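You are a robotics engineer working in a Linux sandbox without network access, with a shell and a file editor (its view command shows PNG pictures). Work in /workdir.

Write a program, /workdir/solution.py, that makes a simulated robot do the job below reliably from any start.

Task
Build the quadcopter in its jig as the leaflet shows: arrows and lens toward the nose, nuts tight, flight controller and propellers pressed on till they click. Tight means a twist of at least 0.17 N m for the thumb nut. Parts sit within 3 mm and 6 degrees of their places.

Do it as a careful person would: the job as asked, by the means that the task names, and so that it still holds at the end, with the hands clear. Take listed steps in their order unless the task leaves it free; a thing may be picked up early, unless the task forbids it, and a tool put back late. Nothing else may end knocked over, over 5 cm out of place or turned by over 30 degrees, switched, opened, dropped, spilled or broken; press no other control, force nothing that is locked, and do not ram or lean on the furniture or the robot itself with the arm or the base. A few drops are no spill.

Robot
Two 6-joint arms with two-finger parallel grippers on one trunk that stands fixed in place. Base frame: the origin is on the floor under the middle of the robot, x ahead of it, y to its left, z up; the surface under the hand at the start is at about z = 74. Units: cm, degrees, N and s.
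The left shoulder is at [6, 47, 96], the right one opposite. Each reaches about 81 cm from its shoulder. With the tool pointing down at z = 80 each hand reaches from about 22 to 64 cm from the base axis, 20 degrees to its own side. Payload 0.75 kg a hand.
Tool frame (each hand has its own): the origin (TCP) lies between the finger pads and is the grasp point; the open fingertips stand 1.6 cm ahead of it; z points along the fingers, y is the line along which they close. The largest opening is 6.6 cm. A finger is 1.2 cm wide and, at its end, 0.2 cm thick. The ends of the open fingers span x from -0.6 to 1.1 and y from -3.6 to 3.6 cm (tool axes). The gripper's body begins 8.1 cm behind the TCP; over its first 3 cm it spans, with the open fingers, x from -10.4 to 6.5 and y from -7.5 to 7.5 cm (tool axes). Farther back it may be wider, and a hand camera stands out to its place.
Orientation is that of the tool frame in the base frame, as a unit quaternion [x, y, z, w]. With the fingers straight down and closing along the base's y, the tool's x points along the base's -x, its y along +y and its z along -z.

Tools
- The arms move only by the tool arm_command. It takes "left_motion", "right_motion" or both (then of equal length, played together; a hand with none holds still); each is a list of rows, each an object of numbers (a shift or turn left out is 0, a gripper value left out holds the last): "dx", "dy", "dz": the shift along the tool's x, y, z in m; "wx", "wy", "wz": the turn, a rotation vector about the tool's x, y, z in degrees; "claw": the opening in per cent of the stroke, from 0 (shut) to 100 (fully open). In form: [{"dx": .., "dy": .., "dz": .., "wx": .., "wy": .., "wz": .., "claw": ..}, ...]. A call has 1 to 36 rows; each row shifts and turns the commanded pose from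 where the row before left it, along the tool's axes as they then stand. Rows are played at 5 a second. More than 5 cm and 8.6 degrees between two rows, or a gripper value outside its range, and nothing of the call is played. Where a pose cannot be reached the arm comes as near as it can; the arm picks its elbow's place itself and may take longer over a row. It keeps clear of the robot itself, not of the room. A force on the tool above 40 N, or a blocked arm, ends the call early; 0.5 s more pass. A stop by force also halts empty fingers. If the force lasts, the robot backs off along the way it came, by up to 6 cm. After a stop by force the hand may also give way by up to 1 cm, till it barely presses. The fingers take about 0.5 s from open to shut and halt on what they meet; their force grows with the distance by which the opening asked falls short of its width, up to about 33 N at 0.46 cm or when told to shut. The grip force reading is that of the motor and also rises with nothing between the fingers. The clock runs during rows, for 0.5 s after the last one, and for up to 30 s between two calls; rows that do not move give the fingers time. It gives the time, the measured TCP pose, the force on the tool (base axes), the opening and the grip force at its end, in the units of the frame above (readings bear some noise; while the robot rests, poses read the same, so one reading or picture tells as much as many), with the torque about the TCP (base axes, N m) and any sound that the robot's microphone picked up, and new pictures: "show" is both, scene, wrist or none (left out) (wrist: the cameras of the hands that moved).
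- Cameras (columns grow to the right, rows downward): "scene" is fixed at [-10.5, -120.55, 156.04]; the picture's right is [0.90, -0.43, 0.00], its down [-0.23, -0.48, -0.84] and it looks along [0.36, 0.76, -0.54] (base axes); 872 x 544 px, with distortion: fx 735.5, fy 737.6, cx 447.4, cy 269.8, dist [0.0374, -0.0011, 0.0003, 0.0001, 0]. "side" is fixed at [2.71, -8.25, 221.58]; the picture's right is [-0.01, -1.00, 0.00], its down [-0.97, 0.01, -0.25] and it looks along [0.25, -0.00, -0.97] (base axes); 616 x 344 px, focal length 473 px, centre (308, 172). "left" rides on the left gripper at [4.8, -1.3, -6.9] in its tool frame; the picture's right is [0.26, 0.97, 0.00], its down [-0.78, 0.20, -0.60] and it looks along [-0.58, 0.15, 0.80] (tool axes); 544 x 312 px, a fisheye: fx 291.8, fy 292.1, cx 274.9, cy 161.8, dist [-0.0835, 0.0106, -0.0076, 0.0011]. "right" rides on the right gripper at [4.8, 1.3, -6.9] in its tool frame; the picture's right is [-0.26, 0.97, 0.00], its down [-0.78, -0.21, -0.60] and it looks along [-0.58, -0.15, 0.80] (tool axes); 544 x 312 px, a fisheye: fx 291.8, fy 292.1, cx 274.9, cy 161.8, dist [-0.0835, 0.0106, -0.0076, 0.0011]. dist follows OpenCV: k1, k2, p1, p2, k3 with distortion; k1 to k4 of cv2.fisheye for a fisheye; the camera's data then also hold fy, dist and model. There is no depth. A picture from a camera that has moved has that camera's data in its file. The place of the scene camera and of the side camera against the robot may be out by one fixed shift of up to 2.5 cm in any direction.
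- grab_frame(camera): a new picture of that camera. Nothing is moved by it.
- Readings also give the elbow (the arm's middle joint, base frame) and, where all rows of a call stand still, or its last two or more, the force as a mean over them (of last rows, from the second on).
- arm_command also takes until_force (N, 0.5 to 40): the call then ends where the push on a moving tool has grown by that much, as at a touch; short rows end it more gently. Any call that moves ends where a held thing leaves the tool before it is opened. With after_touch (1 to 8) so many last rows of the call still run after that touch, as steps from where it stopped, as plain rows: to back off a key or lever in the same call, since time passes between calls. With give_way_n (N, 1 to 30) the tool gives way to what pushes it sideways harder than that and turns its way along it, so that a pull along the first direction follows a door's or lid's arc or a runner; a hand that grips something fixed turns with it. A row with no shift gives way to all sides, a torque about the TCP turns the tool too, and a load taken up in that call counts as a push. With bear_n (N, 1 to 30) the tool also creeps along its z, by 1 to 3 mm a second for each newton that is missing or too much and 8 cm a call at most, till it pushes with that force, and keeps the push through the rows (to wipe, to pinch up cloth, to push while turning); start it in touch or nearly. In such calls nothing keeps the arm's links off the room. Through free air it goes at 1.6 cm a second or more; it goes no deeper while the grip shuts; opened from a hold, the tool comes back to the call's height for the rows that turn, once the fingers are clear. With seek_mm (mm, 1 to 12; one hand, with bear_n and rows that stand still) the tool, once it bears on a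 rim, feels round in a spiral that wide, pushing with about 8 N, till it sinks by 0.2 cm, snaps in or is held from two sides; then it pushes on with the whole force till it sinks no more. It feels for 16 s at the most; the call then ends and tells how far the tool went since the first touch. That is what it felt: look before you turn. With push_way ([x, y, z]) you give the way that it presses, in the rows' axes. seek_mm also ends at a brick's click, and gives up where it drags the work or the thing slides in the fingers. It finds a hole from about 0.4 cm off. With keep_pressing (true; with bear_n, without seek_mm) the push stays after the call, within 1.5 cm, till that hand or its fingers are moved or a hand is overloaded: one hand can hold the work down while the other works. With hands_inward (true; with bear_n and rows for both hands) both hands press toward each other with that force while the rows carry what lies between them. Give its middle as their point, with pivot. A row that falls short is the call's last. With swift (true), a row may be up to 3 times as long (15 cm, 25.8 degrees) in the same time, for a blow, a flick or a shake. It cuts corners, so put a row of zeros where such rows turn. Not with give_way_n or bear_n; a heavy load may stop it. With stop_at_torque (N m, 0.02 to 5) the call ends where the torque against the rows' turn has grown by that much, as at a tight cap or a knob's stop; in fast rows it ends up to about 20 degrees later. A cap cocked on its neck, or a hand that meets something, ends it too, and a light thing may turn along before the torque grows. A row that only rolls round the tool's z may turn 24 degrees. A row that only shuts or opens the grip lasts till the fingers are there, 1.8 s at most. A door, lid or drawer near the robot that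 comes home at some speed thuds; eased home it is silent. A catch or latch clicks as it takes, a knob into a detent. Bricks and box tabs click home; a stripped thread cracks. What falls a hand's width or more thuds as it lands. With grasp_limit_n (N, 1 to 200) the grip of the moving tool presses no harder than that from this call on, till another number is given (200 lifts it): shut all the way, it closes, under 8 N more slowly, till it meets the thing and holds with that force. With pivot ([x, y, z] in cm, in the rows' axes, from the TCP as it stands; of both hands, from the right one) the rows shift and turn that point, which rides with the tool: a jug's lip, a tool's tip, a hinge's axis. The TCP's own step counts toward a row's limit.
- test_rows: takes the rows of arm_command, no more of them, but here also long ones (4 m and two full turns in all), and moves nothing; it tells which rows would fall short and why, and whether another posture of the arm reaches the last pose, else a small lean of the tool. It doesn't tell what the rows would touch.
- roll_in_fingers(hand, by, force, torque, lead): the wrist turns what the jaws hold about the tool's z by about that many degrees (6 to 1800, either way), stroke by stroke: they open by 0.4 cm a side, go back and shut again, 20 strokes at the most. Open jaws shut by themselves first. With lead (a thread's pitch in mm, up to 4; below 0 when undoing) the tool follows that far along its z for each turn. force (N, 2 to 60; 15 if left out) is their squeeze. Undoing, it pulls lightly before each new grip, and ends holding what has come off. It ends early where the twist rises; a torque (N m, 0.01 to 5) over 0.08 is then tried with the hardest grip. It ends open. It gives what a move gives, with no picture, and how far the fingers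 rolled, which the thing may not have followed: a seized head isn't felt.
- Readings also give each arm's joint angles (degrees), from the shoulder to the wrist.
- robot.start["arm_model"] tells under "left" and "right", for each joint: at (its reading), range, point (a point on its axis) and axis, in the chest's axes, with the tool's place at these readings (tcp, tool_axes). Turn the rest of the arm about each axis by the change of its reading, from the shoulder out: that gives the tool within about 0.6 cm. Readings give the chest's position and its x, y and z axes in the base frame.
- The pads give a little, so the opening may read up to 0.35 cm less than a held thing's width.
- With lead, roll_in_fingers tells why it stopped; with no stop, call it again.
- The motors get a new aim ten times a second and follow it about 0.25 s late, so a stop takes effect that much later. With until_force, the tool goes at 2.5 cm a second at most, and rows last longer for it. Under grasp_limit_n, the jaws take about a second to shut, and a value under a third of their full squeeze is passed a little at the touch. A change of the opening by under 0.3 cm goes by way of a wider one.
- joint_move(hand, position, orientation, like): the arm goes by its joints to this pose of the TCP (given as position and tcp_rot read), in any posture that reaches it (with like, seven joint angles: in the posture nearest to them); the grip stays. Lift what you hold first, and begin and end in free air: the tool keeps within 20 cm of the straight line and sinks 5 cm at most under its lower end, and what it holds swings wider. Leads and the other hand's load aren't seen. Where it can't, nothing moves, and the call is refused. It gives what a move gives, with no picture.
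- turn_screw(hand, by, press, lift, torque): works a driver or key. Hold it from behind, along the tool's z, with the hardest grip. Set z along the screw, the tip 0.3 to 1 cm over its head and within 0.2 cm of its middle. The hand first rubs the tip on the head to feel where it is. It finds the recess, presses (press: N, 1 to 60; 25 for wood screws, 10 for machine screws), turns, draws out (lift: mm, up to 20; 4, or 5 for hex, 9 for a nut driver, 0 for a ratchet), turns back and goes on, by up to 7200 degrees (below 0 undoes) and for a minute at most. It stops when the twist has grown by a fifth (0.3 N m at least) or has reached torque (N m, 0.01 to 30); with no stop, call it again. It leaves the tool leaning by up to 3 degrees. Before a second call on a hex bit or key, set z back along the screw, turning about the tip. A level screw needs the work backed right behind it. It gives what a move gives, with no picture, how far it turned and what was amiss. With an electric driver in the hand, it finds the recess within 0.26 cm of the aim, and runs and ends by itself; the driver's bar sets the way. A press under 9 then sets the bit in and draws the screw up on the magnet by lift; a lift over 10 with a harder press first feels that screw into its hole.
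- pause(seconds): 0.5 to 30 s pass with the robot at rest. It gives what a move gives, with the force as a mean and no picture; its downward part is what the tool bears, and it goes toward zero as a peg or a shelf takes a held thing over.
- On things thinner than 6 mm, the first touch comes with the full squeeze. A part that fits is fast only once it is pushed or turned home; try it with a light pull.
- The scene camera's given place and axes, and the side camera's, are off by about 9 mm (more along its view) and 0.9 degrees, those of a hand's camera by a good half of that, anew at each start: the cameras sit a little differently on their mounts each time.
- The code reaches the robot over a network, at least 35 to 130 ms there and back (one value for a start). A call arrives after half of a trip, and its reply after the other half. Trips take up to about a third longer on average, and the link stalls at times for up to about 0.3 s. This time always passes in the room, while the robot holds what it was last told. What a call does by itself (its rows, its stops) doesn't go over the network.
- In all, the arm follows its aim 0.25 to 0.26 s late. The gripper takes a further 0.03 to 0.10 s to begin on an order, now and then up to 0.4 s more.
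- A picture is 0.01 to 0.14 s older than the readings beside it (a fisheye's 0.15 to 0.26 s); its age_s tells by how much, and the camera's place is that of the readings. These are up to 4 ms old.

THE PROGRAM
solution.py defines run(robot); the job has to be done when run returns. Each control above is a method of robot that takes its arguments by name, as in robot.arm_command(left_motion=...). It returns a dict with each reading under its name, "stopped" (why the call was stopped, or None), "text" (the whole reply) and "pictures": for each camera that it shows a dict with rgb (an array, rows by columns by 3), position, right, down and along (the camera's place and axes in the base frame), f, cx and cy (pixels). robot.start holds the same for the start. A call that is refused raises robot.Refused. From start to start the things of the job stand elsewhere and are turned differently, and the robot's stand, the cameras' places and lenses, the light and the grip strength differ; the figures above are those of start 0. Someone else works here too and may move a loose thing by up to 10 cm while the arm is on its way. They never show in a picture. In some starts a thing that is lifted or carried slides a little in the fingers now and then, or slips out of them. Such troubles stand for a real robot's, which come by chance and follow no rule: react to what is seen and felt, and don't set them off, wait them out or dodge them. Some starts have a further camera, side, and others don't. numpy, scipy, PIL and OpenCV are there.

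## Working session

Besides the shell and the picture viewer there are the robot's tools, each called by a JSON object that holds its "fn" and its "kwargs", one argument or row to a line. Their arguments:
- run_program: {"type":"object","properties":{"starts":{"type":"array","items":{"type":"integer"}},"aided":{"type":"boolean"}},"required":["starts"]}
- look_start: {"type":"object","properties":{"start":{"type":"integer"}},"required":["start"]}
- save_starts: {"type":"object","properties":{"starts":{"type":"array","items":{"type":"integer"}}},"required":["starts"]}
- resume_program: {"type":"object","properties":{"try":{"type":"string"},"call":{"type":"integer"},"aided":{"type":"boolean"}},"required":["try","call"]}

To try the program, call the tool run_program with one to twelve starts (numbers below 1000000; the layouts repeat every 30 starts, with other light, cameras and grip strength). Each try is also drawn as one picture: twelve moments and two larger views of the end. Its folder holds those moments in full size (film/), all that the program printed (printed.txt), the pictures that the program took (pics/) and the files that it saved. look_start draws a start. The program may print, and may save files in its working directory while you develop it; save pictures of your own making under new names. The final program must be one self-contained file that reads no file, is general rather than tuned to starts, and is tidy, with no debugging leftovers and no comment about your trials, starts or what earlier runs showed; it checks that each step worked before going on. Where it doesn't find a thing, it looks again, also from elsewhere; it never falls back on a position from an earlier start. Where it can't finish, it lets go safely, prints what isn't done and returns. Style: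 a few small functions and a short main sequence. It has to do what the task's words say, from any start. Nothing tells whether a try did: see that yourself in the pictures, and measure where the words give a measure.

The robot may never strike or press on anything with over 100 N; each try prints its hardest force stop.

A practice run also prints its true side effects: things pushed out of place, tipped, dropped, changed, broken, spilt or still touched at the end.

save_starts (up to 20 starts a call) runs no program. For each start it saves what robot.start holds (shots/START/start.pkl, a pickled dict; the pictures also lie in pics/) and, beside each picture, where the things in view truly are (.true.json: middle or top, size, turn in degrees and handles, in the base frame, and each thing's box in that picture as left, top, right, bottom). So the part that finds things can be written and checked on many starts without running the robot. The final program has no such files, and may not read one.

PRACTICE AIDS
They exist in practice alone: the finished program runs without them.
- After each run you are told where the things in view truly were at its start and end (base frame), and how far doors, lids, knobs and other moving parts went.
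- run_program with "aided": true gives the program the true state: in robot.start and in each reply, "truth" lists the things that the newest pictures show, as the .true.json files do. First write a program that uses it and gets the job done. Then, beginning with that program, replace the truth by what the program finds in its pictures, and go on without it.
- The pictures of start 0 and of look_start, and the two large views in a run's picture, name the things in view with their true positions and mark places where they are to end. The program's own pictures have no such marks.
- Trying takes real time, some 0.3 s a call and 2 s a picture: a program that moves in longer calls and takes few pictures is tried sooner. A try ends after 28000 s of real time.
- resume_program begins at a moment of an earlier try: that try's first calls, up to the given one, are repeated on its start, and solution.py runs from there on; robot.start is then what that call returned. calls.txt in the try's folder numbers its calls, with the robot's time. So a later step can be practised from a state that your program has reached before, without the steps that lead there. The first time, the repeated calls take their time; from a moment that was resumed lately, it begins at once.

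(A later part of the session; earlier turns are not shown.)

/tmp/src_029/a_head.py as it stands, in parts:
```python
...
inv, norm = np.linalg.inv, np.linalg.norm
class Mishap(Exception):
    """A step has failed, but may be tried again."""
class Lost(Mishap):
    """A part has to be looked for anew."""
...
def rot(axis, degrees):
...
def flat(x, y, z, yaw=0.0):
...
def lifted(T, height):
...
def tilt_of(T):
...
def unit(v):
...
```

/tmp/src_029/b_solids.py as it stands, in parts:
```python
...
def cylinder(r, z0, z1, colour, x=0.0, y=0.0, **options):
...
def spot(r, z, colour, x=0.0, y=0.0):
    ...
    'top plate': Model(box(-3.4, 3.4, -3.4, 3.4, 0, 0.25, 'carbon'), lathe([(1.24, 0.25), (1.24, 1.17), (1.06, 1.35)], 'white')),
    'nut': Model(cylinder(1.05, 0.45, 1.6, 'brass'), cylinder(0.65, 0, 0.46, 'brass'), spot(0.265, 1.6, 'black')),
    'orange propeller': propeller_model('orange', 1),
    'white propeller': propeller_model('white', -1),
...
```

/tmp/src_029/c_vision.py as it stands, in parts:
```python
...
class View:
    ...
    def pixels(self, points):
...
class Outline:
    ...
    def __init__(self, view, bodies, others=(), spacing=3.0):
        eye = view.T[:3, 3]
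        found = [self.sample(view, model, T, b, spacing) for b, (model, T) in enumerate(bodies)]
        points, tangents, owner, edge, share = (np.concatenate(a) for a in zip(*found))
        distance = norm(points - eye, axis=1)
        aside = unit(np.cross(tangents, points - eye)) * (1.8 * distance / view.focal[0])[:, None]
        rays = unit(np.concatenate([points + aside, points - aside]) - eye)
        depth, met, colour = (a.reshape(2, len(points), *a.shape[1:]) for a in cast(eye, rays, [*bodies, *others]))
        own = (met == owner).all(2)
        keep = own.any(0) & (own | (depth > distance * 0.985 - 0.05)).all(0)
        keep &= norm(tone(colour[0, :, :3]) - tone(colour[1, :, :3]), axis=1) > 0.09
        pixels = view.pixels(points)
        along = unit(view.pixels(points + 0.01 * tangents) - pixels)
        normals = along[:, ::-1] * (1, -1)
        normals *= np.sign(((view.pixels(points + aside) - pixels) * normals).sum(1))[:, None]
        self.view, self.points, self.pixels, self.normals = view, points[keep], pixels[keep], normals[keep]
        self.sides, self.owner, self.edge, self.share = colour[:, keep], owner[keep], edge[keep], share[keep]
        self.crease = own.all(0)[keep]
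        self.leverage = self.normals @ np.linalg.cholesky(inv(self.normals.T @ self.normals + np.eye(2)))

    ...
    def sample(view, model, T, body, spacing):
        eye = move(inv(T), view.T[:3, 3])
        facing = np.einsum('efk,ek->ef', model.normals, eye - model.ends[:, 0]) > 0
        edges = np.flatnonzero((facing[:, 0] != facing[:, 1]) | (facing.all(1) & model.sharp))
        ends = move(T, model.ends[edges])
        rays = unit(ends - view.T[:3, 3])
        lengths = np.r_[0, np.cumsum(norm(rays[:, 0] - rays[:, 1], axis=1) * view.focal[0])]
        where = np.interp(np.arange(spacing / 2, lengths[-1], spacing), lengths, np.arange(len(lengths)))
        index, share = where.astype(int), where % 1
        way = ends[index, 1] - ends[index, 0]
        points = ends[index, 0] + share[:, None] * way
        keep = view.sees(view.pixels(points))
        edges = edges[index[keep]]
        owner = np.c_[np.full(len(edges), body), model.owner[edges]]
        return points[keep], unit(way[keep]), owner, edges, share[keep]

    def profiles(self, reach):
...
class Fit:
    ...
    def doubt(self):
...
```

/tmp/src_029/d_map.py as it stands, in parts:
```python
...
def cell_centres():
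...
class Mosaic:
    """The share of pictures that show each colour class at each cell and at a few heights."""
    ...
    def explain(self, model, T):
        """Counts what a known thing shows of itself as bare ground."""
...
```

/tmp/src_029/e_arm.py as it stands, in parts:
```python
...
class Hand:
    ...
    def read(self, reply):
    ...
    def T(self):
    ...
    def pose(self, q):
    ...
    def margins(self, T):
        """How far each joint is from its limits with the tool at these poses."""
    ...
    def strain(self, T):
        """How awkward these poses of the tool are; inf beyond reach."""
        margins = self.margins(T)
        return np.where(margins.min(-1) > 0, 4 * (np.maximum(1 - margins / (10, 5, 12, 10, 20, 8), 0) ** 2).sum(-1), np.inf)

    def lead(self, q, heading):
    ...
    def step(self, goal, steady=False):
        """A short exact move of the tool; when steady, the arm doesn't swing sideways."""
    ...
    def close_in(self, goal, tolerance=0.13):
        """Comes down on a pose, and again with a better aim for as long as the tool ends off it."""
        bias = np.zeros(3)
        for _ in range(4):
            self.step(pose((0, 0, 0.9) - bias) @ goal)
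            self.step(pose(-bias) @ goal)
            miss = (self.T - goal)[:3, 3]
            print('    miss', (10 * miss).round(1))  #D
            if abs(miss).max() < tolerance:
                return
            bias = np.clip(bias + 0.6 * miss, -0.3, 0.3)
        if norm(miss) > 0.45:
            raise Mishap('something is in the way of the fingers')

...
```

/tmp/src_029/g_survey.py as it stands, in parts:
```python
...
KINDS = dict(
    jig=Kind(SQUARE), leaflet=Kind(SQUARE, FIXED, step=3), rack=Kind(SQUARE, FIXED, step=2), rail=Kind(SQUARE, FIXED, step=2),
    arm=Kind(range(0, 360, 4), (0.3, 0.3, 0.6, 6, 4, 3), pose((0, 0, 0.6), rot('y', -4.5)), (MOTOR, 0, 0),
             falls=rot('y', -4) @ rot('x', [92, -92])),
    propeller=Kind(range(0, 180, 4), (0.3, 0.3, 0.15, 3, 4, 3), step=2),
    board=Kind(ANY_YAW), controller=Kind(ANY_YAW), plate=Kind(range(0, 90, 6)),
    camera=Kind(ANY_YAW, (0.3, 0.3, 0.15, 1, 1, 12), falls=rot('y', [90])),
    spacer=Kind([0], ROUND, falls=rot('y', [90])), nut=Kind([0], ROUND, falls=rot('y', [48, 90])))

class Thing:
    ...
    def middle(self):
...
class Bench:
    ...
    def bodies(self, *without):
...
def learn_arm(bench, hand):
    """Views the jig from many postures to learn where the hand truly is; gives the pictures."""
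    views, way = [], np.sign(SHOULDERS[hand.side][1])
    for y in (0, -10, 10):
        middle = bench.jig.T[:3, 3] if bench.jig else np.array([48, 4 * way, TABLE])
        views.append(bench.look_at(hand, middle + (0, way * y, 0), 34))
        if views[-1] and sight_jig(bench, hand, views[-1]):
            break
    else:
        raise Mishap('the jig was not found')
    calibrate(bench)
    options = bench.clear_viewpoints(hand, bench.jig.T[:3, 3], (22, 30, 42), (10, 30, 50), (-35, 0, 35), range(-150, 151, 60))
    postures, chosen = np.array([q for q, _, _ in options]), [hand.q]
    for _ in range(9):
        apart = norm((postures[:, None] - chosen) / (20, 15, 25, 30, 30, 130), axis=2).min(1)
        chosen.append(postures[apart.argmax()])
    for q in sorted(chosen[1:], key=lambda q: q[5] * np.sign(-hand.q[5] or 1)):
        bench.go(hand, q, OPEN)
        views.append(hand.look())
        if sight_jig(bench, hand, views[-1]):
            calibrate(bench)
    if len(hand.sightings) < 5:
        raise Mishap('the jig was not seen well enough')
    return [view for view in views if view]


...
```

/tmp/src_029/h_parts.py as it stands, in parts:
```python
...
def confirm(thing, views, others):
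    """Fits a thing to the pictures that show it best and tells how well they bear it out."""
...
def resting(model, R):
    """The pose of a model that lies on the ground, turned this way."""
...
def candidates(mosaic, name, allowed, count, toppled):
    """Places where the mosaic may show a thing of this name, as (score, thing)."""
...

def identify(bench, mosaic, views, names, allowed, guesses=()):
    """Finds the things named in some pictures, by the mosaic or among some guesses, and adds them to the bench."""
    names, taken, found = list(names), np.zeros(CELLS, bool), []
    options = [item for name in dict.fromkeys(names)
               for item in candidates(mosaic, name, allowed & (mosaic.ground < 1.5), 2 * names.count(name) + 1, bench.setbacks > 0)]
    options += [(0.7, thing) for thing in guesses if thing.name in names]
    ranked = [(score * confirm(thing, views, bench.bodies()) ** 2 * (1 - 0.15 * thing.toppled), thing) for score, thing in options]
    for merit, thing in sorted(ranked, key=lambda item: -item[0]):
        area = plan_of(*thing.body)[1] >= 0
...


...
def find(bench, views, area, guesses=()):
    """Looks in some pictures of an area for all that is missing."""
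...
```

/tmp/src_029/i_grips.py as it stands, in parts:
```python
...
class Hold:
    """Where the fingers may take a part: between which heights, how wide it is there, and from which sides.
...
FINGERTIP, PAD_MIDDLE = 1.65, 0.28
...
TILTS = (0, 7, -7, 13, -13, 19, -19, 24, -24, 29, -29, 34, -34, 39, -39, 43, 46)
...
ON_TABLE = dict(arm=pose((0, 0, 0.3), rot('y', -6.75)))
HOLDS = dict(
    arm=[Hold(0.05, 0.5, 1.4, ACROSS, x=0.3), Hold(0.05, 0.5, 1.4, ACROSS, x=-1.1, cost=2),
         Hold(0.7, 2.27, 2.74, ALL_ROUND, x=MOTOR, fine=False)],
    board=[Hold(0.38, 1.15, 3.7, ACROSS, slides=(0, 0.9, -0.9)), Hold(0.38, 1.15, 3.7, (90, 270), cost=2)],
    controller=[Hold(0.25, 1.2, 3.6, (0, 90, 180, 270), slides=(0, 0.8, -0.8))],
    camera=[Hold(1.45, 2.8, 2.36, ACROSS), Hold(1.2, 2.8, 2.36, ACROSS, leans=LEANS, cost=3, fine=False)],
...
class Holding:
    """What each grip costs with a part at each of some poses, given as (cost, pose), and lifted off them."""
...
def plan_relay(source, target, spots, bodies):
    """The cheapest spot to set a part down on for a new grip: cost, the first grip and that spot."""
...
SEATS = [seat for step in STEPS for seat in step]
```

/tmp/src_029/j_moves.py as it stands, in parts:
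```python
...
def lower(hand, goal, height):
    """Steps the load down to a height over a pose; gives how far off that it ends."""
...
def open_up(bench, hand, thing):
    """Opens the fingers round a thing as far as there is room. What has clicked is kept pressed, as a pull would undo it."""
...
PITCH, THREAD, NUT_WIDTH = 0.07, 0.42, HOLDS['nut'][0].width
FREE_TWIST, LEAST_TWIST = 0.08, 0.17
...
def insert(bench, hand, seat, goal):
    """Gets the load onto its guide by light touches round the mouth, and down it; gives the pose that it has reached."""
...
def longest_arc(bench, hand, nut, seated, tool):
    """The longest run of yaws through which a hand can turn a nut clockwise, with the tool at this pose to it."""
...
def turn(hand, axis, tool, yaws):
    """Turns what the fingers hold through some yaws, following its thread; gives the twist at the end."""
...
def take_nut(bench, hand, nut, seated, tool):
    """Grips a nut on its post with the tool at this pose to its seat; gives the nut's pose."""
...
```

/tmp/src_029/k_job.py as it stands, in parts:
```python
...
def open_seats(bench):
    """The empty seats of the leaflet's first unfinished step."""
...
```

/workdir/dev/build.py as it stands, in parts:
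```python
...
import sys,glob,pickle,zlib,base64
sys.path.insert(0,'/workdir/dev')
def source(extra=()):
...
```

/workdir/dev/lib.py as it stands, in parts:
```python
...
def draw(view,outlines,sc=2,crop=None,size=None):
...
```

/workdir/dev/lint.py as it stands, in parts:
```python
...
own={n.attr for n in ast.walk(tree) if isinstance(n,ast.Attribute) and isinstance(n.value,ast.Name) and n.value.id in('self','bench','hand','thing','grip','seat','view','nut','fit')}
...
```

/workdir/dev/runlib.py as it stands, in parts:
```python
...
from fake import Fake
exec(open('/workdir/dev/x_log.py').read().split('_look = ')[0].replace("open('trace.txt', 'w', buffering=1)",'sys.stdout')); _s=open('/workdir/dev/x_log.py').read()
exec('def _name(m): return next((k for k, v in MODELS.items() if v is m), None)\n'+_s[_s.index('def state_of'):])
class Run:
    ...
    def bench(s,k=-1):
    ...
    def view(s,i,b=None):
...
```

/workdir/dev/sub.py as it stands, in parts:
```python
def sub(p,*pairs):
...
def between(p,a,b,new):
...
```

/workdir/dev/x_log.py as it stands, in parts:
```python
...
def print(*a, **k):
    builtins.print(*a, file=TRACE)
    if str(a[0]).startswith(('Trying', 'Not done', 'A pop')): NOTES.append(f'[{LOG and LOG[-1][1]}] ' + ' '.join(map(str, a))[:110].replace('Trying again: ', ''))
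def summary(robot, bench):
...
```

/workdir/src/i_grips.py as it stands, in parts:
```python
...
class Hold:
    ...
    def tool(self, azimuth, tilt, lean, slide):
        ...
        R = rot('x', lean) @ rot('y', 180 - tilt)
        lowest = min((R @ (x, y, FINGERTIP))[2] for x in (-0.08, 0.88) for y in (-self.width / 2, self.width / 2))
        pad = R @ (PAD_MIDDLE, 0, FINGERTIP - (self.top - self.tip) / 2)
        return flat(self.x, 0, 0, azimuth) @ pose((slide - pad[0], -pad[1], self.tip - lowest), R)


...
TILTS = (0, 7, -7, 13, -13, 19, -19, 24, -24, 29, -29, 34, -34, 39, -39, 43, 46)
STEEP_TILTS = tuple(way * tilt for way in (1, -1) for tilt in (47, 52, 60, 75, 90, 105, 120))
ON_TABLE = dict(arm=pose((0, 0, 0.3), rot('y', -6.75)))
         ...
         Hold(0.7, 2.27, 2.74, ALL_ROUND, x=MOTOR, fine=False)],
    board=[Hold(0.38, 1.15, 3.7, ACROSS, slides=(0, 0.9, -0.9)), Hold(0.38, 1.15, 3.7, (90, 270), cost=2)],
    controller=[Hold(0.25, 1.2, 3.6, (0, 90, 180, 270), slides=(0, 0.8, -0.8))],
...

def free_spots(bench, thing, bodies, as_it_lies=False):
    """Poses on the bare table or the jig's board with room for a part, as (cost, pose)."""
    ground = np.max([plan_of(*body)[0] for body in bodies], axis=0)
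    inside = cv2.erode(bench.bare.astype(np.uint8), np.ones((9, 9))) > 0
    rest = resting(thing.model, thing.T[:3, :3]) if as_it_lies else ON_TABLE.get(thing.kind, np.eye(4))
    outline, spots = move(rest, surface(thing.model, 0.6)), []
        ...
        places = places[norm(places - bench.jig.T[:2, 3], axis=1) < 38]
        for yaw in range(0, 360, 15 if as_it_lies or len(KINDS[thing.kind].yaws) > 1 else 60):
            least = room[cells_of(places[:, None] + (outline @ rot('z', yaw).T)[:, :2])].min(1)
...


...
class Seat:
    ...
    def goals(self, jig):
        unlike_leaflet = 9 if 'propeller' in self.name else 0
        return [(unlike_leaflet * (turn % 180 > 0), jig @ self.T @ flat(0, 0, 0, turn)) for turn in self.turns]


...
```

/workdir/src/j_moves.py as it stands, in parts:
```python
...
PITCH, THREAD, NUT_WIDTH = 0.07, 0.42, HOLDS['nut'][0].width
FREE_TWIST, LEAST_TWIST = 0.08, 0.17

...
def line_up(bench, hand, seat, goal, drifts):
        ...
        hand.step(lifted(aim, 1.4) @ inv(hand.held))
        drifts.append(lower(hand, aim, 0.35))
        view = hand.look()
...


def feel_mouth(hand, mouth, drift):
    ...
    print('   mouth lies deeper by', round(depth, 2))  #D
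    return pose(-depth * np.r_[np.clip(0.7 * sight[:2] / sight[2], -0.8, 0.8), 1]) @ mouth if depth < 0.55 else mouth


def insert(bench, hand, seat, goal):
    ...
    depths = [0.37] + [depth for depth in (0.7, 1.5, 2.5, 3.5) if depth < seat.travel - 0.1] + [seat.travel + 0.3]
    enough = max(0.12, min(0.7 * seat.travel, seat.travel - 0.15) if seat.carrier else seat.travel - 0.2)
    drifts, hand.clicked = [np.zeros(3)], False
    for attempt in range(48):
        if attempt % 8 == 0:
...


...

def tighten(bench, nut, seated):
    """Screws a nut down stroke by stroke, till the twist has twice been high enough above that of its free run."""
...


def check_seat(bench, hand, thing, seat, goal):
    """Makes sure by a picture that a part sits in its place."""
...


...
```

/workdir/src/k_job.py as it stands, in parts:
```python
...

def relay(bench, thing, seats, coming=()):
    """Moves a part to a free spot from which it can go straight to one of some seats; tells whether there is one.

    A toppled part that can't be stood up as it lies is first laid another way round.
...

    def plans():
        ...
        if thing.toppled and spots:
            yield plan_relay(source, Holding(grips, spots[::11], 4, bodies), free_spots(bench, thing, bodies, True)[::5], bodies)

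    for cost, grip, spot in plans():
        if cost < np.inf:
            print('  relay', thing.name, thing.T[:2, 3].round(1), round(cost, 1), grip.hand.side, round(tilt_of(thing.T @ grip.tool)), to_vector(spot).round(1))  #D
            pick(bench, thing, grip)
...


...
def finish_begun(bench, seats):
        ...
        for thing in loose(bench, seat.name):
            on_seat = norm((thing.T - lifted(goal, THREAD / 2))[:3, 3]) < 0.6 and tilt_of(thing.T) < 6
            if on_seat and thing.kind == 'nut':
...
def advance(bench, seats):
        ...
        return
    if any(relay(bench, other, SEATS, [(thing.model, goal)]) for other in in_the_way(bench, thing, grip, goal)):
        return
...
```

```bash
cd /workdir; cat > /tmp/ed1.py <<'E'
import sys; sys.path.insert(0,'/workdir/dev')
from sub import *
sub('src/g_survey.py', "for y in (0, -10, 10):", "for y in (0, -10, 10, -20, 20):",
    "falls=rot('y', [48, 90])", "falls=rot('y', [48, 90, 180])")
sub('src/b_solids.py', "cylinder(0.65, 0, 0.46, 'brass'), spot(0.265, 1.6, 'black'))", "cylinder(0.65, 0, 0.46, 'brass'),\n                 spot(0.265, 1.6, 'black'), spot(0.265, 0.005, 'black'))")
sub('src/c_vision.py',
    "points, tangents, owner, edge, share = (np", "points, tangents, owner = (np",
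    """        self.sides, self.owner, self.edge, self.share = colour[:, keep], owner[keep], edge[keep], share[keep]
        self.crease = own.all(0)[keep]
""", """        self.sides, self.crease = colour[:, keep], own.all(0)[keep]
""",
    """        edges = edges[index[keep]]
        owner = np.c_[np.full(len(edges), body), model.owner[edges]]
        return points[keep], unit(way[keep]), owner, edges, share[keep]
""", """        solids = model.owner[edges[index[keep]]]
        return points[keep], unit(way[keep]), np.c_[np.full(len(solids), body), solids]
""")
sub('src/e_arm.py', """        for _ in range(4):
            self.step(pose((0, 0, 0.9) - bias) @ goal)""", """        for slack in (0, 0.05, 0.1, 0.15):
            self.step(pose((0, 0, 0.9) - bias) @ goal)""",
    "if abs(miss).max() < tolerance:", "if abs(miss).max() < tolerance + slack:",
    """        return np.where(margins.min(-1) > 0, 4 * (np.maximum(1 - margins / (10, 5, 12, 10, 20, 8), 0) ** 2).sum(-1), np.inf)
""", """        tight = np.maximum(1 - margins / (10, 5, 12, 10, 20, 8), 0)
        return np.where(margins.min(-1) > 0, (4 * tight ** 2 + 6 * tight ** 8).sum(-1), np.inf)
""")
sub('src/i_grips.py',
    """        lowest = min((R @ (x, y, FINGERTIP))[2] for x in (-0.08, 0.88) for y in (-self.width / 2, self.width / 2))
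""", """        tips = [(R @ (x, y, FINGERTIP))[2] for x in (-0.08, 0.88) for y in (-self.width / 2, self.width / 2)]
        height = self.tip - min(tips) if abs(tilt) <= 120 else self.top - 0.1 - max(tips)
""", "-pad[1], self.tip - lowest), R)", "-pad[1], height), R)",
    "(47, 52, 60, 75, 90, 105, 120))", "(47, 52, 60, 75, 90, 105, 120, 128, 133, 138))",
    "Hold(0.38, 1.15, 3.7, (90, 270), cost=2)]", "Hold(0.38, 1.15, 3.7, (90, 270), slides=(1.35, -1.2), cost=3)]",
    "def free_spots(bench, thing, bodies, as_it_lies=False):\n    \"\"\"Poses on the bare table or the jig's board with room for a part, as (cost, pose).\"\"\"",
    "def free_spots(bench, thing, bodies, lying=None):\n    \"\"\"Poses on the bare table or the jig's board with room for a part, upright or lying so, as (cost, pose).\"\"\"",
    "rest = resting(thing.model, thing.T[:3, :3]) if as_it_lies else ON_TABLE.get(thing.kind, np.eye(4))",
    "rest = ON_TABLE.get(thing.kind, np.eye(4)) if lying is None else resting(thing.model, lying)",
    "15 if as_it_lies or len(KINDS[thing.kind].yaws) > 1 else 60", "60 if lying is None and len(KINDS[thing.kind].yaws) == 1 else 15",
    "unlike_leaflet = 9 if", "unlike_leaflet = 14 if")
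sub('src/j_moves.py',
    "drifts.append(lower(hand, aim, 0.35))", "drifts.append(lower(hand, aim, 0.7 if seat.name == 'nut' else 0.35))",
    "@ mouth if depth < 0.55 else mouth", "@ mouth if abs(depth) < 0.3 else mouth",
    "else seat.travel - 0.2)", "else seat.travel - 0.3)",
    "for attempt in range(48):", "for attempt in range(32):")
between('src/j_moves.py', "def tighten(bench", "def check_seat", '''def rises_of(twists):
    """How far each twist lies above those of the nut's free run, which are the wrist's own friction."""
    return twists - np.median(list(itertools.takewhile(lambda twist: twist < FREE_TWIST + 0.1, twists)))


def wrench(hand, axis, tool, yaws, twists):
    """Makes one stroke on a nut, or part of one if it comes to a stop, and notes the twists; tells whether it is tight."""
    slips = 0
    for piece in np.array_split(yaws[1:], (len(yaws) + 1) // 3):
        twists.append(turn(hand, lifted(axis, -0.1 - PITCH * yaws[0] / 360), tool, piece))
        second, highest = np.sort(rises_of(twists)[-6:])[-2:]
        if highest > LEAST_TWIST + 0.01 and second > LEAST_TWIST - 0.03:
            return True
        slips += slips > 0 or rises_of(twists)[-1] > STIFF_TWIST
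        if slips > 2 or hand.opening < NUT_WIDTH - 0.3:
            break
    return False


def tighten(bench, nut, seated):
    """Screws a nut down stroke by stroke till it is tight; gives the hand that did it."""
    ways = [(hand, tool, longest_arc(bench, hand, nut, seated, tool))
            for hand in bench.hands for tool in (HOLDS['nut'][0].tool(0, tilt, 0, 0) for tilt in TILTS if abs(tilt) < 40)]
    hand, tool, yaws = max(ways, key=lambda way: np.log(len(way[2])) - tilt_of(way[1]) / 35)
    if len(yaws) < 3:
        raise Mishap('a nut is out of reach')
    twists, stroke = [FREE_TWIST] * 4, yaws[0] - yaws[-1]
    print('   strokes', hand.side, round(tilt_of(tool)), stroke)  #D
    for _ in range(8 * 360 // stroke + 8):
        n = len(twists)  #D
        tight = wrench(hand, take_nut(bench, hand, nut, seated, flat(0, 0, 0, yaws[0]) @ tool), tool, yaws, twists)
        print('    stroke z %.2f' % (nut.T[2, 3] - seated[2, 3]), np.round(twists[n:], 2), hand.opening)  #D
        open_up(bench, hand, nut)
        if tight:
            return hand
        if (rises_of(twists) > STIFF_TWIST).sum() > 11:
            print(f'A nut turns no further, but the fingers slip on it at {rises_of(twists).max():.2f} N m.')
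            return hand
        nut.T = lifted(nut.T, max(-PITCH * stroke / 360, seated[2, 3] - nut.T[2, 3]))
    raise Lost(nut, 'does not come tight')


''')
sub('src/j_moves.py', "FREE_TWIST, LEAST_TWIST = 0.08, 0.17", "FREE_TWIST, STIFF_TWIST, LEAST_TWIST = 0.08, 0.12, 0.17")
sub('src/k_job.py',
    '''def relay(bench, thing, seats, coming=()):
    """Moves a part to a free spot from which it can go straight to one of some seats; tells whether there is one.
''', '''def relay(bench, thing, seats, coming=(), limit=np.inf):
    """Moves a part to a free spot from which it can go to one of some seats, within a limit of cost; tells whether it did.
''',
    """            yield plan_relay(source, Holding(grips, spots[::11], 4, bodies), free_spots(bench, thing, bodies, True)[::5], bodies)
""", """            halfway = free_spots(bench, thing, bodies, thing.T[:3, :3] if thing.T[2, 2] > -0.5 else rot('y', 90))
            yield plan_relay(source, Holding(grips, spots[::11], 4, bodies), halfway[::5], bodies)
""",
    "        if cost < np.inf:\n            print('  relay'", "        if cost < limit:\n            print('  relay'",
    "and tilt_of(thing.T) < 6", "and thing.T[2, 2] > 0.99",
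    """    if any(relay(bench, other, SEATS""", """    if cost > 7 and relay(bench, thing, [seat], limit=cost - 2):
        return
    if any(relay(bench, other, SEATS""")
sub('dev/x_log.py', "'Not done', 'A pop')", "'Not done', 'A pop', 'A nut')")
E
cat dev/sub.py; python3 /tmp/ed1.py; python3 dev/build.py dev/x_log.py dev/x_job.py; python3 dev/lint.py; cat dev/lib.py | head -30
```

```text
def sub(p,*pairs):
    s=open('/workdir/'+p).read()
    for a,b in zip(pairs[::2],pairs[1::2]):
        assert a in s,a
        s=s.replace(a,b)
    open('/workdir/'+p,'w').write(s)
def between(p,a,b,new):
    s=open('/workdir/'+p).read(); i=s.index(a); j=s.index(b,i+1) if b else len(s)
    open('/workdir/'+p,'w').write(s[:i]+new+s[j:])
undefined []
unused ['run']
attrs never read ['plain']
attrs never set []
import sys,pickle,glob,time; sys.path.insert(0,'/workdir/dev')
for _f in sorted(glob.glob('/workdir/src/*.py')): exec(compile(open(_f).read(),_f,'exec'))
from mont import mont
np.set_printoptions(suppress=True,linewidth=200,precision=3)
def finger_mask(rgbs):
    m=np.max([r.max(2) for r in rgbs],0)<95
    m=cv2.morphologyEx(m.astype(np.uint8),cv2.MORPH_CLOSE,np.ones((7,7)))
    return cv2.dilate(m,np.ones((9,9)))>0
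def draw(view,outlines,sc=2,crop=None,size=None):
    im=cv2.resize(np.clip(view.rgb,0,255).astype(np.uint8)[...,::-1],None,fx=sc,fy=sc,interpolation=cv2.INTER_CUBIC)
    for o in outlines:
        if not len(o.points): continue
        off,q=o.matches(2)
        for p,d,w in zip(o.pixels,off,q):
            cv2.circle(im,tuple(np.rint(((p+.5)*sc-.5)*16).astype(int).tolist()),14,(0,255,0) if w>.2 and abs(d)<1 else (255,0,255),-1,cv2.LINE_AA,4)
    if crop is not None:
        c=np.clip(np.array(crop[:2]),crop[2],np.array([544,312])-crop[2]); x,y=((c-crop[2])*sc).astype(int); w=int(2*crop[2]*sc); im=im[y:y+w,x:x+w]
    return im[::-1,::-1].copy()
def dimfit(build,p0,views,Ts,fixed=(),iters=5,sig=0.3,spread=(1,1,1,5,5,5),reach=(4,3,2,2,2,2,2,2),others=None):
    p=dict(p0); names=[k for k in p if k not in fixed]; Ts=list(Ts); T0=list(Ts)
    for it in range(iters):
        m=build(p); n=len(names); H=np.zeros((n+6*len(views),)*2); b=np.zeros(len(H)); dE=[]
        for k in names:
            m2=build({**p,k:p[k]+1e-3}); dE.append((np.concatenate([s2.points[s.edges] for s,s2 in zip(m.solids,m2.solids)])-m.ends))
        rs=[]
        for i,(v,T) in enumerate(zip(views,Ts)):
            o=Outline(v,[(m,T)],others[i] if others else (),2.0)
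            if len(o.points)<8: H[n+6*i:n+6*i+6,n+6*i:n+6*i+6]+=np.eye(6); continue
            off,q=o.matches(reach[it]); w=q/(1+(off/(.35*reach[it]))**2)**2*.5
            J=np.zeros((len(off),len(H))); J[:,n+6*i:n+6*i+6]=o.jacobian(T)
```

```bash
cd /workdir; nproc; (seq 0 29 | xargs -P 8 -n 1 python3 dev/t_plan.py) 2>&1 | sort -n | cut -c1-260
```

```text
2
0 [46.1 -7.8] R:whipro(9,13) R:oraarm(1,7) R:silarm(2,7) nr0/270 nr0/270 nr7/120 nr0/270 R:orapro(12,23) 94
1 [50.5 12.2] R:toppla(1,0) R:whipro(14,21) R:orapro(13,24) R:silarm(5,13) R:oraarm(2,7) R:powboa(2,0) R:flicon(1,0) R:camcam(1,0) R:spaspa(2,0) R:spaspa(2,0) nl0/270 nl0/270 nl13/135 nl0/270 156
2 [50.5 12.8] R:powboa(1,0) R:orapro(14,24) R:oraarm(2,0) R:flicon(10,46) R:spaspa(2,0) R:spaspa(2,0) R:spaspa(14,46) R:toppla(1,0) nl0/270 nl0/270 nl0/270 nl7/120 R:whipro(1,0) R:orapro(20,21) 193
3 [46.1  2. ] R:flicon(4,0) R:silarm(5,0) nl0/270 nl13/135 nr7/120 nr19/90 71
4 [46.1  7.2] R:orapro(7,0) R:silarm(1,0) R:camcam(7,9) nl0/270 nl0/270 nl13/135 FAIL no nut is to be seen 75
5 [46.1  7.2] R:orapro(7,7) R:orapro(5,0) R:flicon(1,0) R:oraarm(2,7) R:powboa(4,0) R:camcam(24,48) nl0/270 nl0/270 nl0/270 nl13/135 R:whipro(14,39) 118
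6 [46.1  2. ] R:toppla(4,0) R:orapro(7,0) R:oraarm(4,7) R:silarm(9,7) R:silarm(6,7) nl0/270 nl13/135 nr7/120 nr19/90 86
7 [46.1  6.8] R:whipro(14,34) R:powboa(4,0) R:camcam(1,0) nl0/270 nl0/270 nl0/270 nl13/120 81
8 [46.1  7.2] R:powboa(4,0) nl0/270 nl0/270 nl0/270 nl13/135 R:orapro(23,33) 61
9 [50.5  7. ] R:oraarm(4,0) R:silarm(12,7) R:silarm(5,7) R:silarm(12,7) M:silarm(10,43) R:powboa(3,0) R:flicon(2,0) R:camcam(3,13) nl0/270 nl13/135 nl7/120 nl24/90 116
10 [ 46.1 -12.8] R:nutnut(2,7) R:silarm(2,7) R:oraarm(5,26) R:silarm(2,7) nr0/270 nr0/270 nr0/270 R:nutnut(1,0) nr0/270 96
11 [46.1 -3. ] R:whipro(4,0) R:silarm(6,0) R:silarm(7,7) nr0/270 nr7/120 nr19/90 nr7/135 81
12 [46.1  2. ] R:orapro(7,0) R:whipro(18,21) R:silarm(7,7) R:silarm(6,0) nl0/270 nl13/135 nr7/120 nr19/90 97
13 [50.5 -8.4] R:orapro(14,34) R:flicon(7,34) R:oraarm(5,0) R:silarm(4,7) R:silarm(3,7) nr0/270 nr7/165 nr7/135 nr19/90 R:orapro(34,40) R:whipro(16,16) 91
14 [46.1 -8.2] R:powboa(4,0) R:silarm(2,7) R:silarm(2,0) nr0/270 nr0/270 nr0/270 nr7/135 63
15 [46.1 14.8] R:orapro(9,0) R:flicon(6,29) R:spaspa(1,0) R:spaspa(2,7) R:toppla(5,13) nl0/270 nl0/270 nl0/270 nl0/270 R:whipro(1,0) 171
16 [46.1  2. ] R:nutnut(3,0) R:silarm(9,0) R:silarm(6,7) nl0/270 nl13/135 nr7/120 nr19/90 R:whipro(9,9) 95
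17 [46.1  6.8] R:camcam(4,19) R:flicon(7,34) R:oraarm(3,0) R:powboa(4,0) nl0/270 nl0/270 nl0/270 nl13/120 M:orapro(17,43) 97
18 [46.1 -3. ] R:whipro(4,0) R:silarm(4,0) R:oraarm(8,7) R:silarm(4,0) nr0/270 nr13/135 nr7/135 nl24/90 77
19 [46.1  2. ] R:orapro(22,26) R:whipro(5,0) R:oraarm(4,7) R:silarm(7,0) nl0/270 nl13/135 nr7/120 nr19/90 R:orapro(12,16) 101
20 [46.1  0.2] R:orapro(3,0) R:whipro(8,0) R:oraarm(6,7) R:silarm(5,7) R:silarm(5,0) R:powboa(6,0) R:camcam(2,7) nl0/270 nr0/270 nl19/120 nr13/90 97
21 [46.1  7. ] R:orapro(19,24) R:powboa(4,0) nl0/270 nl0/270 nl0/270 nl13/135 R:orapro(6,7) R:whipro(17,46) 92
22 [50.5  1.8] R:spaspa(12,39) R:whipro(4,0) R:silarm(10,7) R:oraarm(7,7) R:silarm(7,7) R:powboa(6,0) nl7/120 nr24/120 nl24/90 nr34/90 81
23 [46.1  2.8] R:whipro(6,7) R:silarm(11,0) R:oraarm(4,7) R:silarm(6,0) R:camcam(4,19) nl13/135 nl7/135 nl24/90 nl0/270 87
24 [46.1 -3. ] R:spaspa(12,43) R:silarm(7,13) R:oraarm(8,7) R:silarm(4,7) nr0/270 nr7/120 nr19/90 nr7/135 R:orapro(8,9) R:orapro(13,23) 95
25 [46.1 -2.6] R:orapro(3,0) R:whipro(26,47) R:silarm(11,7) R:silarm(5,7) R:flicon(6,19) nr0/270 nl13/135 nr13/135 nl24/90 R:whipro(14,39) 93
26 [46.1 11.8] R:whipro(6,19) R:flicon(1,0) R:camcam(1,0) R:spaspa(1,0) nl0/270 nl0/270 nl0/270 nl0/270 M:orapro(15,46) R:orapro(9,11) 91
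27 [50.5 -3. ] R:toppla(4,0) R:whipro(6,0) R:silarm(6,0) R:oraarm(10,7) R:silarm(11,34) nr7/165 nr19/90 nr19/90 nr29/75 69
28 [46.1  7.2] R:whipro(12,24) R:powboa(4,0) R:camcam(2,7) nl0/270 nl0/270 nl13/135 nl0/270 R:whipro(14,26) 69
29 [46.1 -2.8] R:camcam(1,0) R:flicon(11,39) R:oraarm(8,0) R:silarm(4,7) R:silarm(4,0) nr0/270 nr7/135 nr13/135 nl24/90 R:orapro(12,17) 76
```

```bash
cd /workdir; cat > /tmp/ud.py <<'E'
import sys; sys.path.insert(0,'/workdir/dev')
from runlib import *
r=Run('029_start77')
idx=[i for i,p in enumerate(r.points) if 'MISHAP' in p[0] and 'nut' in p[0]]
for i in idx[:6]:
    b=r.bench(i); n0=r.points[i][1]['n']; n1=r.points[i+1][1]['n']
    vs=[r.view(k) for k,e in enumerate(r.meta) if n0<e[1]<=n1][:14]
    thing=b.lost[-1]
    away = norm(cell_centres() - thing.middle[:2], axis=2)
    print(n0,n1,len(vs),b.setbacks)
    find(b,vs,away<17,[])
    t=b.things[-1]; print(t.name,t.T[2,2].round(2),t.middle.round(2))
E
python3 /tmp/ud.py; python3 dev/t_topple.py nut
```

```text
1129 1152 6 1
   found [('nut', 0.39, [44.2, -2.8, 75.2], 1)] missing []
nut 1.0 [44.18 -2.78 75.17]
1225 1240 4 2
   found [] missing ['nut']
spacer 1.0 [43.6   9.47 78.15]
1420 1438 5 3
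   found [] missing ['nut']
spacer 1.0 [43.6   9.47 78.15]
1496 1609 14 4
    rejected nut 0.07 [61.   2.6 74.9]
   found [] missing ['nut']
spacer 1.0 [43.6   9.47 78.15]
1661 1676 4 5
    rejected nut 0.06 [61.   2.5 74.9]
   found [] missing ['nut']
nut 1.0 [ 28.27 -29.87  74.51]
1856 1874 5 6
   found [] missing ['nut']
nut 1.0 [ 28.27 -29.87  74.51]
nut 48 [ 42. -12.  74.] True (3,t36) 3
nut 48 [58. 28. 74.] True (4,t30) 2
nut 48 [64. 10. 74.] True (1,t48) 2
nut 48 [36.  4. 75.] True (2,t42) 3
nut 90 [66.  4. 75.] False 3
nut 90 [64. 34. 75.] True (11,t38) 3
nut 90 [ 58. -28.  75.] True (7,t51) 2
nut 90 [32. 38. 75.] True (20,t33) (7,t51) 18
nut 0 [ 64. -24.  76.] False 12
nut 0 [40. 44. 76.] True (30,t47) (7,t51) 17
nut 0 [64. 22. 76.] False 11
nut 0 [ 36. -22.  76.] True (31,t52) (7,t51) 16
```

```bash
cd /workdir; cat > /tmp/ud.py <<'E'
import sys; sys.path.insert(0,'/workdir/dev')
from runlib import *
r=Run('029_start77')
i=[i for i,p in enumerate(r.points) if 'MISHAP' in p[0] and 'nut' in p[0]][0]
b=r.bench(i); n0=r.points[i][1]['n']; n1=r.points[i+1][1]['n']
vs=[r.view(k) for k,e in enumerate(r.meta) if n0<e[1]<=n1+8]
thing=b.lost[-1]
away = norm(cell_centres() - thing.middle[:2], axis=2)
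m=Mosaic(vs[:6])
for t in b.things: m.explain(*t.body)
for s,t in candidates(m,'nut',(away<17)&(m.ground<1.5),3,True):
    p=t.middle; c=confirm(t,vs[:6],b.bodies()); print(round(s,2),round(c,2),p.round(1),t.middle.round(1),t.T[2,2].round(2))
ims=[]
for v in vs:
    px=v.pixels(np.array([44.2,-2.8,75.6]))
    ims.append(draw(v,[],5,(*px,30)))
cv2.imwrite('/tmp/a.png',np.vstack([np.hstack((ims+[ims[0]*0]*5)[k:k+5]) for k in (0,5)]))
E
python3 /tmp/ud.py
```

```text
0.82 0.69 [44.3 -2.7 75.6] [44.2 -2.8 75.2] 1.0
0.42 0.18 [57.5 -7.3 75.6] [57.5 -7.3 75.6] 1.0
0.41 0.0 [42.7  2.7 76.1] [42.7  2.7 76.1] 1.0
0.8 0.66 [44.3 -2.6 75.8] [44.3 -2.6 75.3] 0.69
0.78 0.59 [44.1 -2.8 75.8] [44.1 -2.8 75.3] 0.7
0.48 0.23 [57.4 -7.1 75. ] [57.5 -7.1 75.1] 0.68
0.82 0.61 [44.  -2.9 75.9] [44.1 -2.9 75.5] 0.03
0.81 0.58 [44.4 -2.5 75.9] [44.3 -2.6 75.5] -0.04
0.48 0.2 [57.8 -7.4 75.1] [57.8 -7.4 75.1] 0.0
0.83 0.71 [44.2 -2.8 75.6] [44.2 -2.8 75.6] -1.0
0.82 0.7 [44.1 -2.9 75.6] [44.2 -2.8 75.6] -1.0
0.54 0.2 [57.9 -7.4 75.7] [57.9 -7.4 75.7] -1.0
```

View /tmp/a.png

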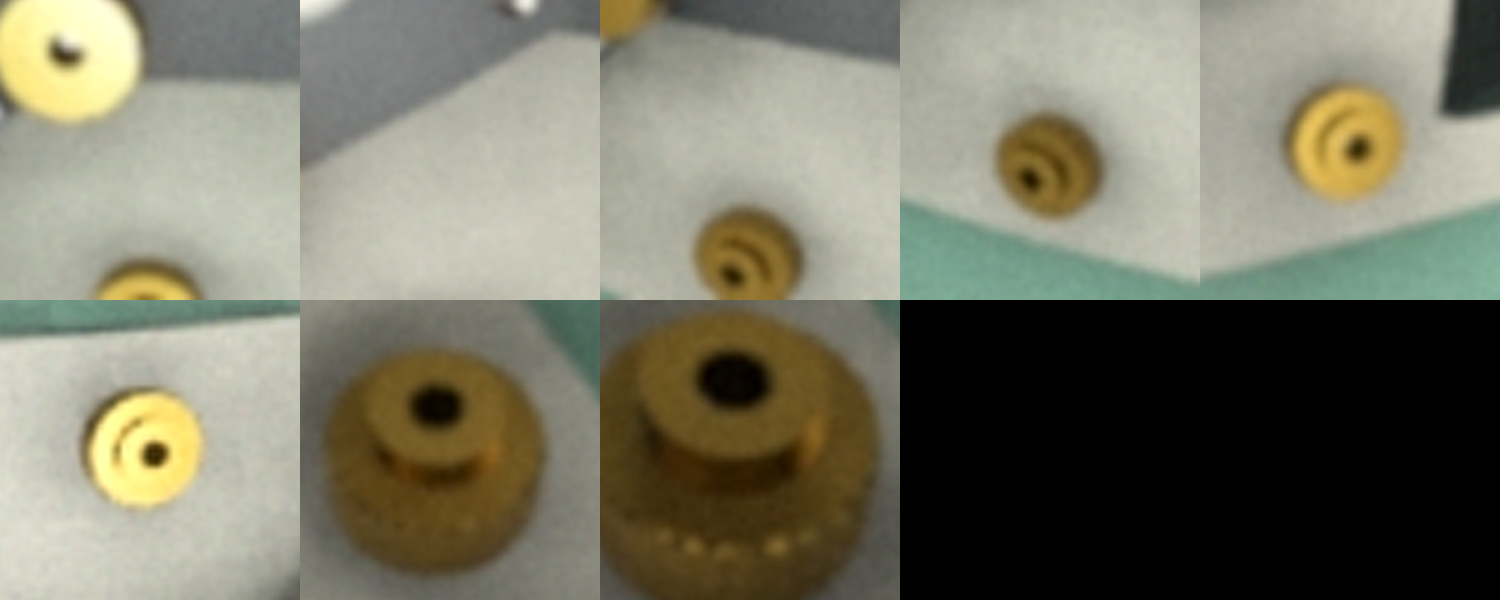

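```bash
cd /workdir; cat > /tmp/ed2.py <<'E'
import sys; sys.path.insert(0,'/workdir/dev')
from sub import *
sub('src/h_parts.py', '''def identify(bench''', '''def likelihood(thing, views, others):
    """How well some pictures bear a thing out; less so if it has toppled, or only fits at another height."""
    height = thing.middle[2]
    agreement = confirm(thing, views, others)
    return agreement ** 2 * (1 - 0.15 * thing.toppled) * (1 - 0.3 * (abs(thing.middle[2] - height) > 2 * KINDS[thing.kind].doubt[2]))


def identify(bench''',
"(score * confirm(thing, views, bench.bodies()) ** 2 * (1 - 0.15 * thing.toppled), thing)", "(score * likelihood(thing, views, bench.bodies()), thing)")
E
python3 /tmp/ed2.py; cat /tmp/sv.sh dev/t_survey.py; cat > /tmp/ud.py <<'E'
import sys; sys.path.insert(0,'/workdir/dev')
from runlib import *
r=Run('029_start77')
idx=[i for i,p in enumerate(r.points) if 'MISHAP' in p[0] and 'nut' in p[0]]
for i in idx[:1]:
    b=r.bench(i); n0=r.points[i][1]['n']; n1=r.points[i+1][1]['n']
    vs=[r.view(k) for k,e in enumerate(r.meta) if n0<e[1]<=n1][:14]
    thing=b.lost[-1]
    away = norm(cell_centres() - thing.middle[:2], axis=2)
    find(b,vs,away<17,[])
    t=b.things[-1]; print(t.name,t.T[2,2].round(2),t.middle.round(2))
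    import lib; lib.pick=lambda b,t,g: setattr(g.hand,'load',t); lib.set_down=lambda b,h,s: (setattr(h.load,'T',s),setattr(h,'load',None))
    for k in range(3):
        if t.toppled: print(relay(b,t,open_seats(b)))
E
python3 /tmp/ud.py
```

```text
cd /workdir; (python3 dev/t_survey.py $1 31 33 35 43 52 57 > /tmp/o1 2>&1 &  python3 dev/t_survey.py $1 32 34 39 50 55 59 > /tmp/o2 2>&1; wait); cat /tmp/o1 /tmp/o2 | sed 's/ 0.0 / /g;s/ 0. \]/]/g' | cut -c1-150; date
"""t_survey.py [-v] starts: the survey's finds from the pictures of run 026"""
import sys; sys.path.insert(0,'/workdir/dev')
from runlib import *
import builtins
V='-v' in sys.argv
def print(*a,**k):
    if V or not str(a[0]).startswith('   '): builtins.print(*a,**k)
import lib; lib.print=lambda *a,**k: None if 'found' in str(a[0]) else builtins.print(*a,**k)
def load(s):
    r=Run(s if '_' in s else '026_start'+s); b=r.bench(0); n=r.points[0][1]['n']; vs=[r.view(i,b) for i,e in enumerate(r.meta) if e[1]<=n]; b.things=[b.jig]; b.setbacks=int('-t' in sys.argv)
    return r,b,vs
def check(b,s):
    tt=true_things(s); out=[]
    for t in b.things[1:]:
        c=t.middle; m=[(norm(c-p),p,y) for n,p,y in tt if n==t.name]
        if t.fixed: out.append(f'{t.name} {(inv(b.jig.T)@t.T)[:3,3].round(1)} {tilt_of(t.T):.1f}'); continue
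        d,p,y=min(m,key=lambda a:a[0]) if m else (0,c,yaw_of(t.T)-90)
        e=wrapped(yaw_of(t.T)-y-(0 if 'arm' in t.name else 90),dict(spacer=1e-3,nut=1e-3,plate=90,propeller=180).get(t.kind,360))
        if d>1.2 or abs(e)>3 or t.merit[0]<.2 or V: print(' ',t.name,np.round(t.merit,2),c.round(1),'err',(c-p).round(2),round(e,1),'tilt',to_vector(inv(flat(0,0,0,yaw_of(t.T)))@t.T)[3:5].round(1))
    print('  fixed',*out,'missing',missing(b,FIXTURES+PARTS))
if __name__=='__main__':
  for s in [a for a in sys.argv[1:] if a[0]!='-']:
    r,b,vs=load(s); t=time.time()
    places = cell_centres()
    beyond = np.minimum(*(norm(places - shoulder[:2], axis=2) for shoulder in SHOULDERS.values())) - 75
    beyond = np.max([beyond, 25 - places[..., 0], abs(places[..., 1]) - 64], axis=0)
    find(b,vs,beyond<6); print(s,len(vs),'views',round(time.time()-t),'s'); check(b,r.start)
   found [('nut', 0.35, [44.2, -2.8, 75.6], 1)] missing []
nut -1.0 [44.18 -2.78 75.63]
  relay nut [44.2 -2.8] 34.9 right 41 [ 28.   10.   75.1 -69.3  69.3  69.3]
True
  relay nut [28. 10.] 10.0 left 44 [  46.   24.   74.   -0.   -0. -120.]
True
```

```bash
cd /workdir; bash /tmp/sv.sh -t 2>&1 | tail -50
```

```text
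31 46 views 36 s
  fixed rack [  3.4 -27.4  ] leaflet [23.1 -2.4 ] rail [-6.5 22.8 ] missing []
33 44 views 32 s
  spacer [0.18] [ 26.9 -23.3  75.4] err [-0.01 -0.05  0.05] -0.0 tilt [-0.   0.2]
  fixed leaflet [20.   7.5 ] rack [  3.1 -27.6  ] rail [-6.4 22.8 ] missing []
35 46 views 33 s
  fixed leaflet [24.2  0.1 ] rack [  3.4 -27.5  ] rail [-6.6 22.9 ] missing []
43 42 views 38 s
  spacer [0.19] [ 61.9 -24.8  75.3] err [-0.35 -0.19  0.02] -0.0 tilt [ 0.1 -0.3]
  spacer [0.19] [ 40.2 -26.4  75.1] err [-0.29 -0.09 -0.19] -0.0 tilt [-0.8 -0.3]
  fixed rack [  3.3 -27.4  ] rail [-6.5 22.8 ] leaflet [23.   7.8 ] missing []
52 46 views 35 s
  orange arm [0.15] [32.2 28.1 76.2] err [-0.59  0.32 -0.06] -0.4 tilt [-1.5 -0.1]
  fixed leaflet [19.5 -0.9 ] rack [  3.5 -27.5  ] rail [-6.5 22.9 ] missing []
57 65 views 39 s
  spacer [0.18] [ 45.9 -28.1  75. ] err [-0.12 -0.5  -0.25] -0.0 tilt [ 0.7 -0.2]
  fixed rail [-6.4 22.8 ] rack [  3.5 -27.5  ] leaflet [22.8  1.1 ] missing []
32 67 views 36 s
  spacer [0.19] [66.  -5.3 75.2] err [-0.41  0.34 -0.09] tilt [-0.2 -0.6]
  fixed rack [  3.3 -27.6  ] rail [-6.6 22.8 ] leaflet [24.   0.3 ] missing ['orange arm']
34 66 views 39 s
  fixed leaflet [18.3 11.9 ] rack [  3.4 -27.6  ] rail [-6.5 22.8 ] missing []
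39 64 views 38 s
  spacer [0.2] [44.  -8.8 75.1] err [-0.59 -0.11 -0.16] tilt [-0.2 -0.6]
  fixed leaflet [15.7  0.1 ] rack [  3.6 -27.5  ] rail [-6.5 22.8 ] missing []
50 65 views 37 s
  fixed leaflet [18.9 -3.5 ] rail [-6.4 22.7 ] rack [  3.4 -27.6  ] missing ['silver arm']
55 48 views 36 s
  fixed leaflet [23.3  4.2 ] rack [  3.5 -27.5  ] rail [-6.5 22.8 ] missing []
59 69 views 38 s
  fixed leaflet [21.8  0.1 ] rack [  3.4 -27.6  ] rail [-6.6 22.9 ] missing []
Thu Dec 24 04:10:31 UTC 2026
```

```bash
cd /workdir; (python3 dev/t_survey.py 32 50 2>&1 | cut -c1-170) & (sed 's/(1 - 0.3 \* (abs/(1 - 0.0 * (abs/' src/h_parts.py > /tmp/h_old.py; cat > /tmp/old.py <<'E'
import sys; sys.path.insert(0,'/workdir/dev')
import lib; exec(open('/tmp/h_old.py').read(), vars(lib))
exec(open('/workdir/dev/t_survey.py').read())
E
python3 /tmp/old.py -t 32 50 2>&1 | cut -c1-170 > /tmp/o3); wait; echo; cat /tmp/o3; grep -h "found\|rejected" runs/026_start32/trace.txt runs/026_start50/trace.txt | sed 's/found.*missing/found.. missing/' | head -20
```

```text
32 67 views 22 s
  spacer [0.19] [66.  -5.3 75.2] err [-0.41  0.34 -0.09] 0.0 tilt [-0.2 -0.6]
  fixed rack [  3.3 -27.6   0. ] 0.0 rail [-6.6 22.8  0. ] 0.0 leaflet [24.   0.3  0. ] 0.0 missing ['orange arm']
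50 65 views 24 s
  fixed leaflet [18.9 -3.5  0. ] 0.0 rail [-6.4 22.7  0. ] 0.0 rack [  3.4 -27.6   0. ] 0.0 missing ['silver arm']

32 67 views 35 s
  spacer [0.19] [66.  -5.3 75.2] err [-0.41  0.34 -0.09] 0.0 tilt [-0.2 -0.6]
  fixed rack [  3.3 -27.6   0. ] 0.0 rail [-6.6 22.8  0. ] 0.0 leaflet [24.   0.3  0. ] 0.0 missing ['orange arm']
50 65 views 32 s
  fixed leaflet [18.9 -3.5  0. ] 0.0 rail [-6.4 22.7  0. ] 0.0 rack [  3.4 -27.6   0. ] 0.0 missing ['silver arm']
   found.. missing []
    rejected nut 0.06 [49.1 41.1 74.8]
    rejected nut 0.06 [34.8 -3.9 74.8]
   found.. missing ['nut']
    rejected nut 0.06 [34.8 -3.9 74.8]
    rejected nut 0.05 [44.5 42.8 74.8]
   found.. missing ['nut']
   found.. missing ['nut']
Trying again: no way was found to bring a spacer to its place
[691] t=956 MISHAP no way was found to bring a spacer to its place
Trying again: no way was found to bring a spacer to its place
[691] t=956 MISHAP no way was found to bring a spacer to its place
Trying again: no way was found to bring a spacer to its place
[691] t=956 MISHAP no way was found to bring a spacer to its place
   found.. missing []
    rejected orange propeller 0.05 [40.2 -4.1 75.2]
   found.. missing ['orange propeller']
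   found.. missing ['orange propeller']
   found.. missing ['orange propeller']
   found.. missing []
```

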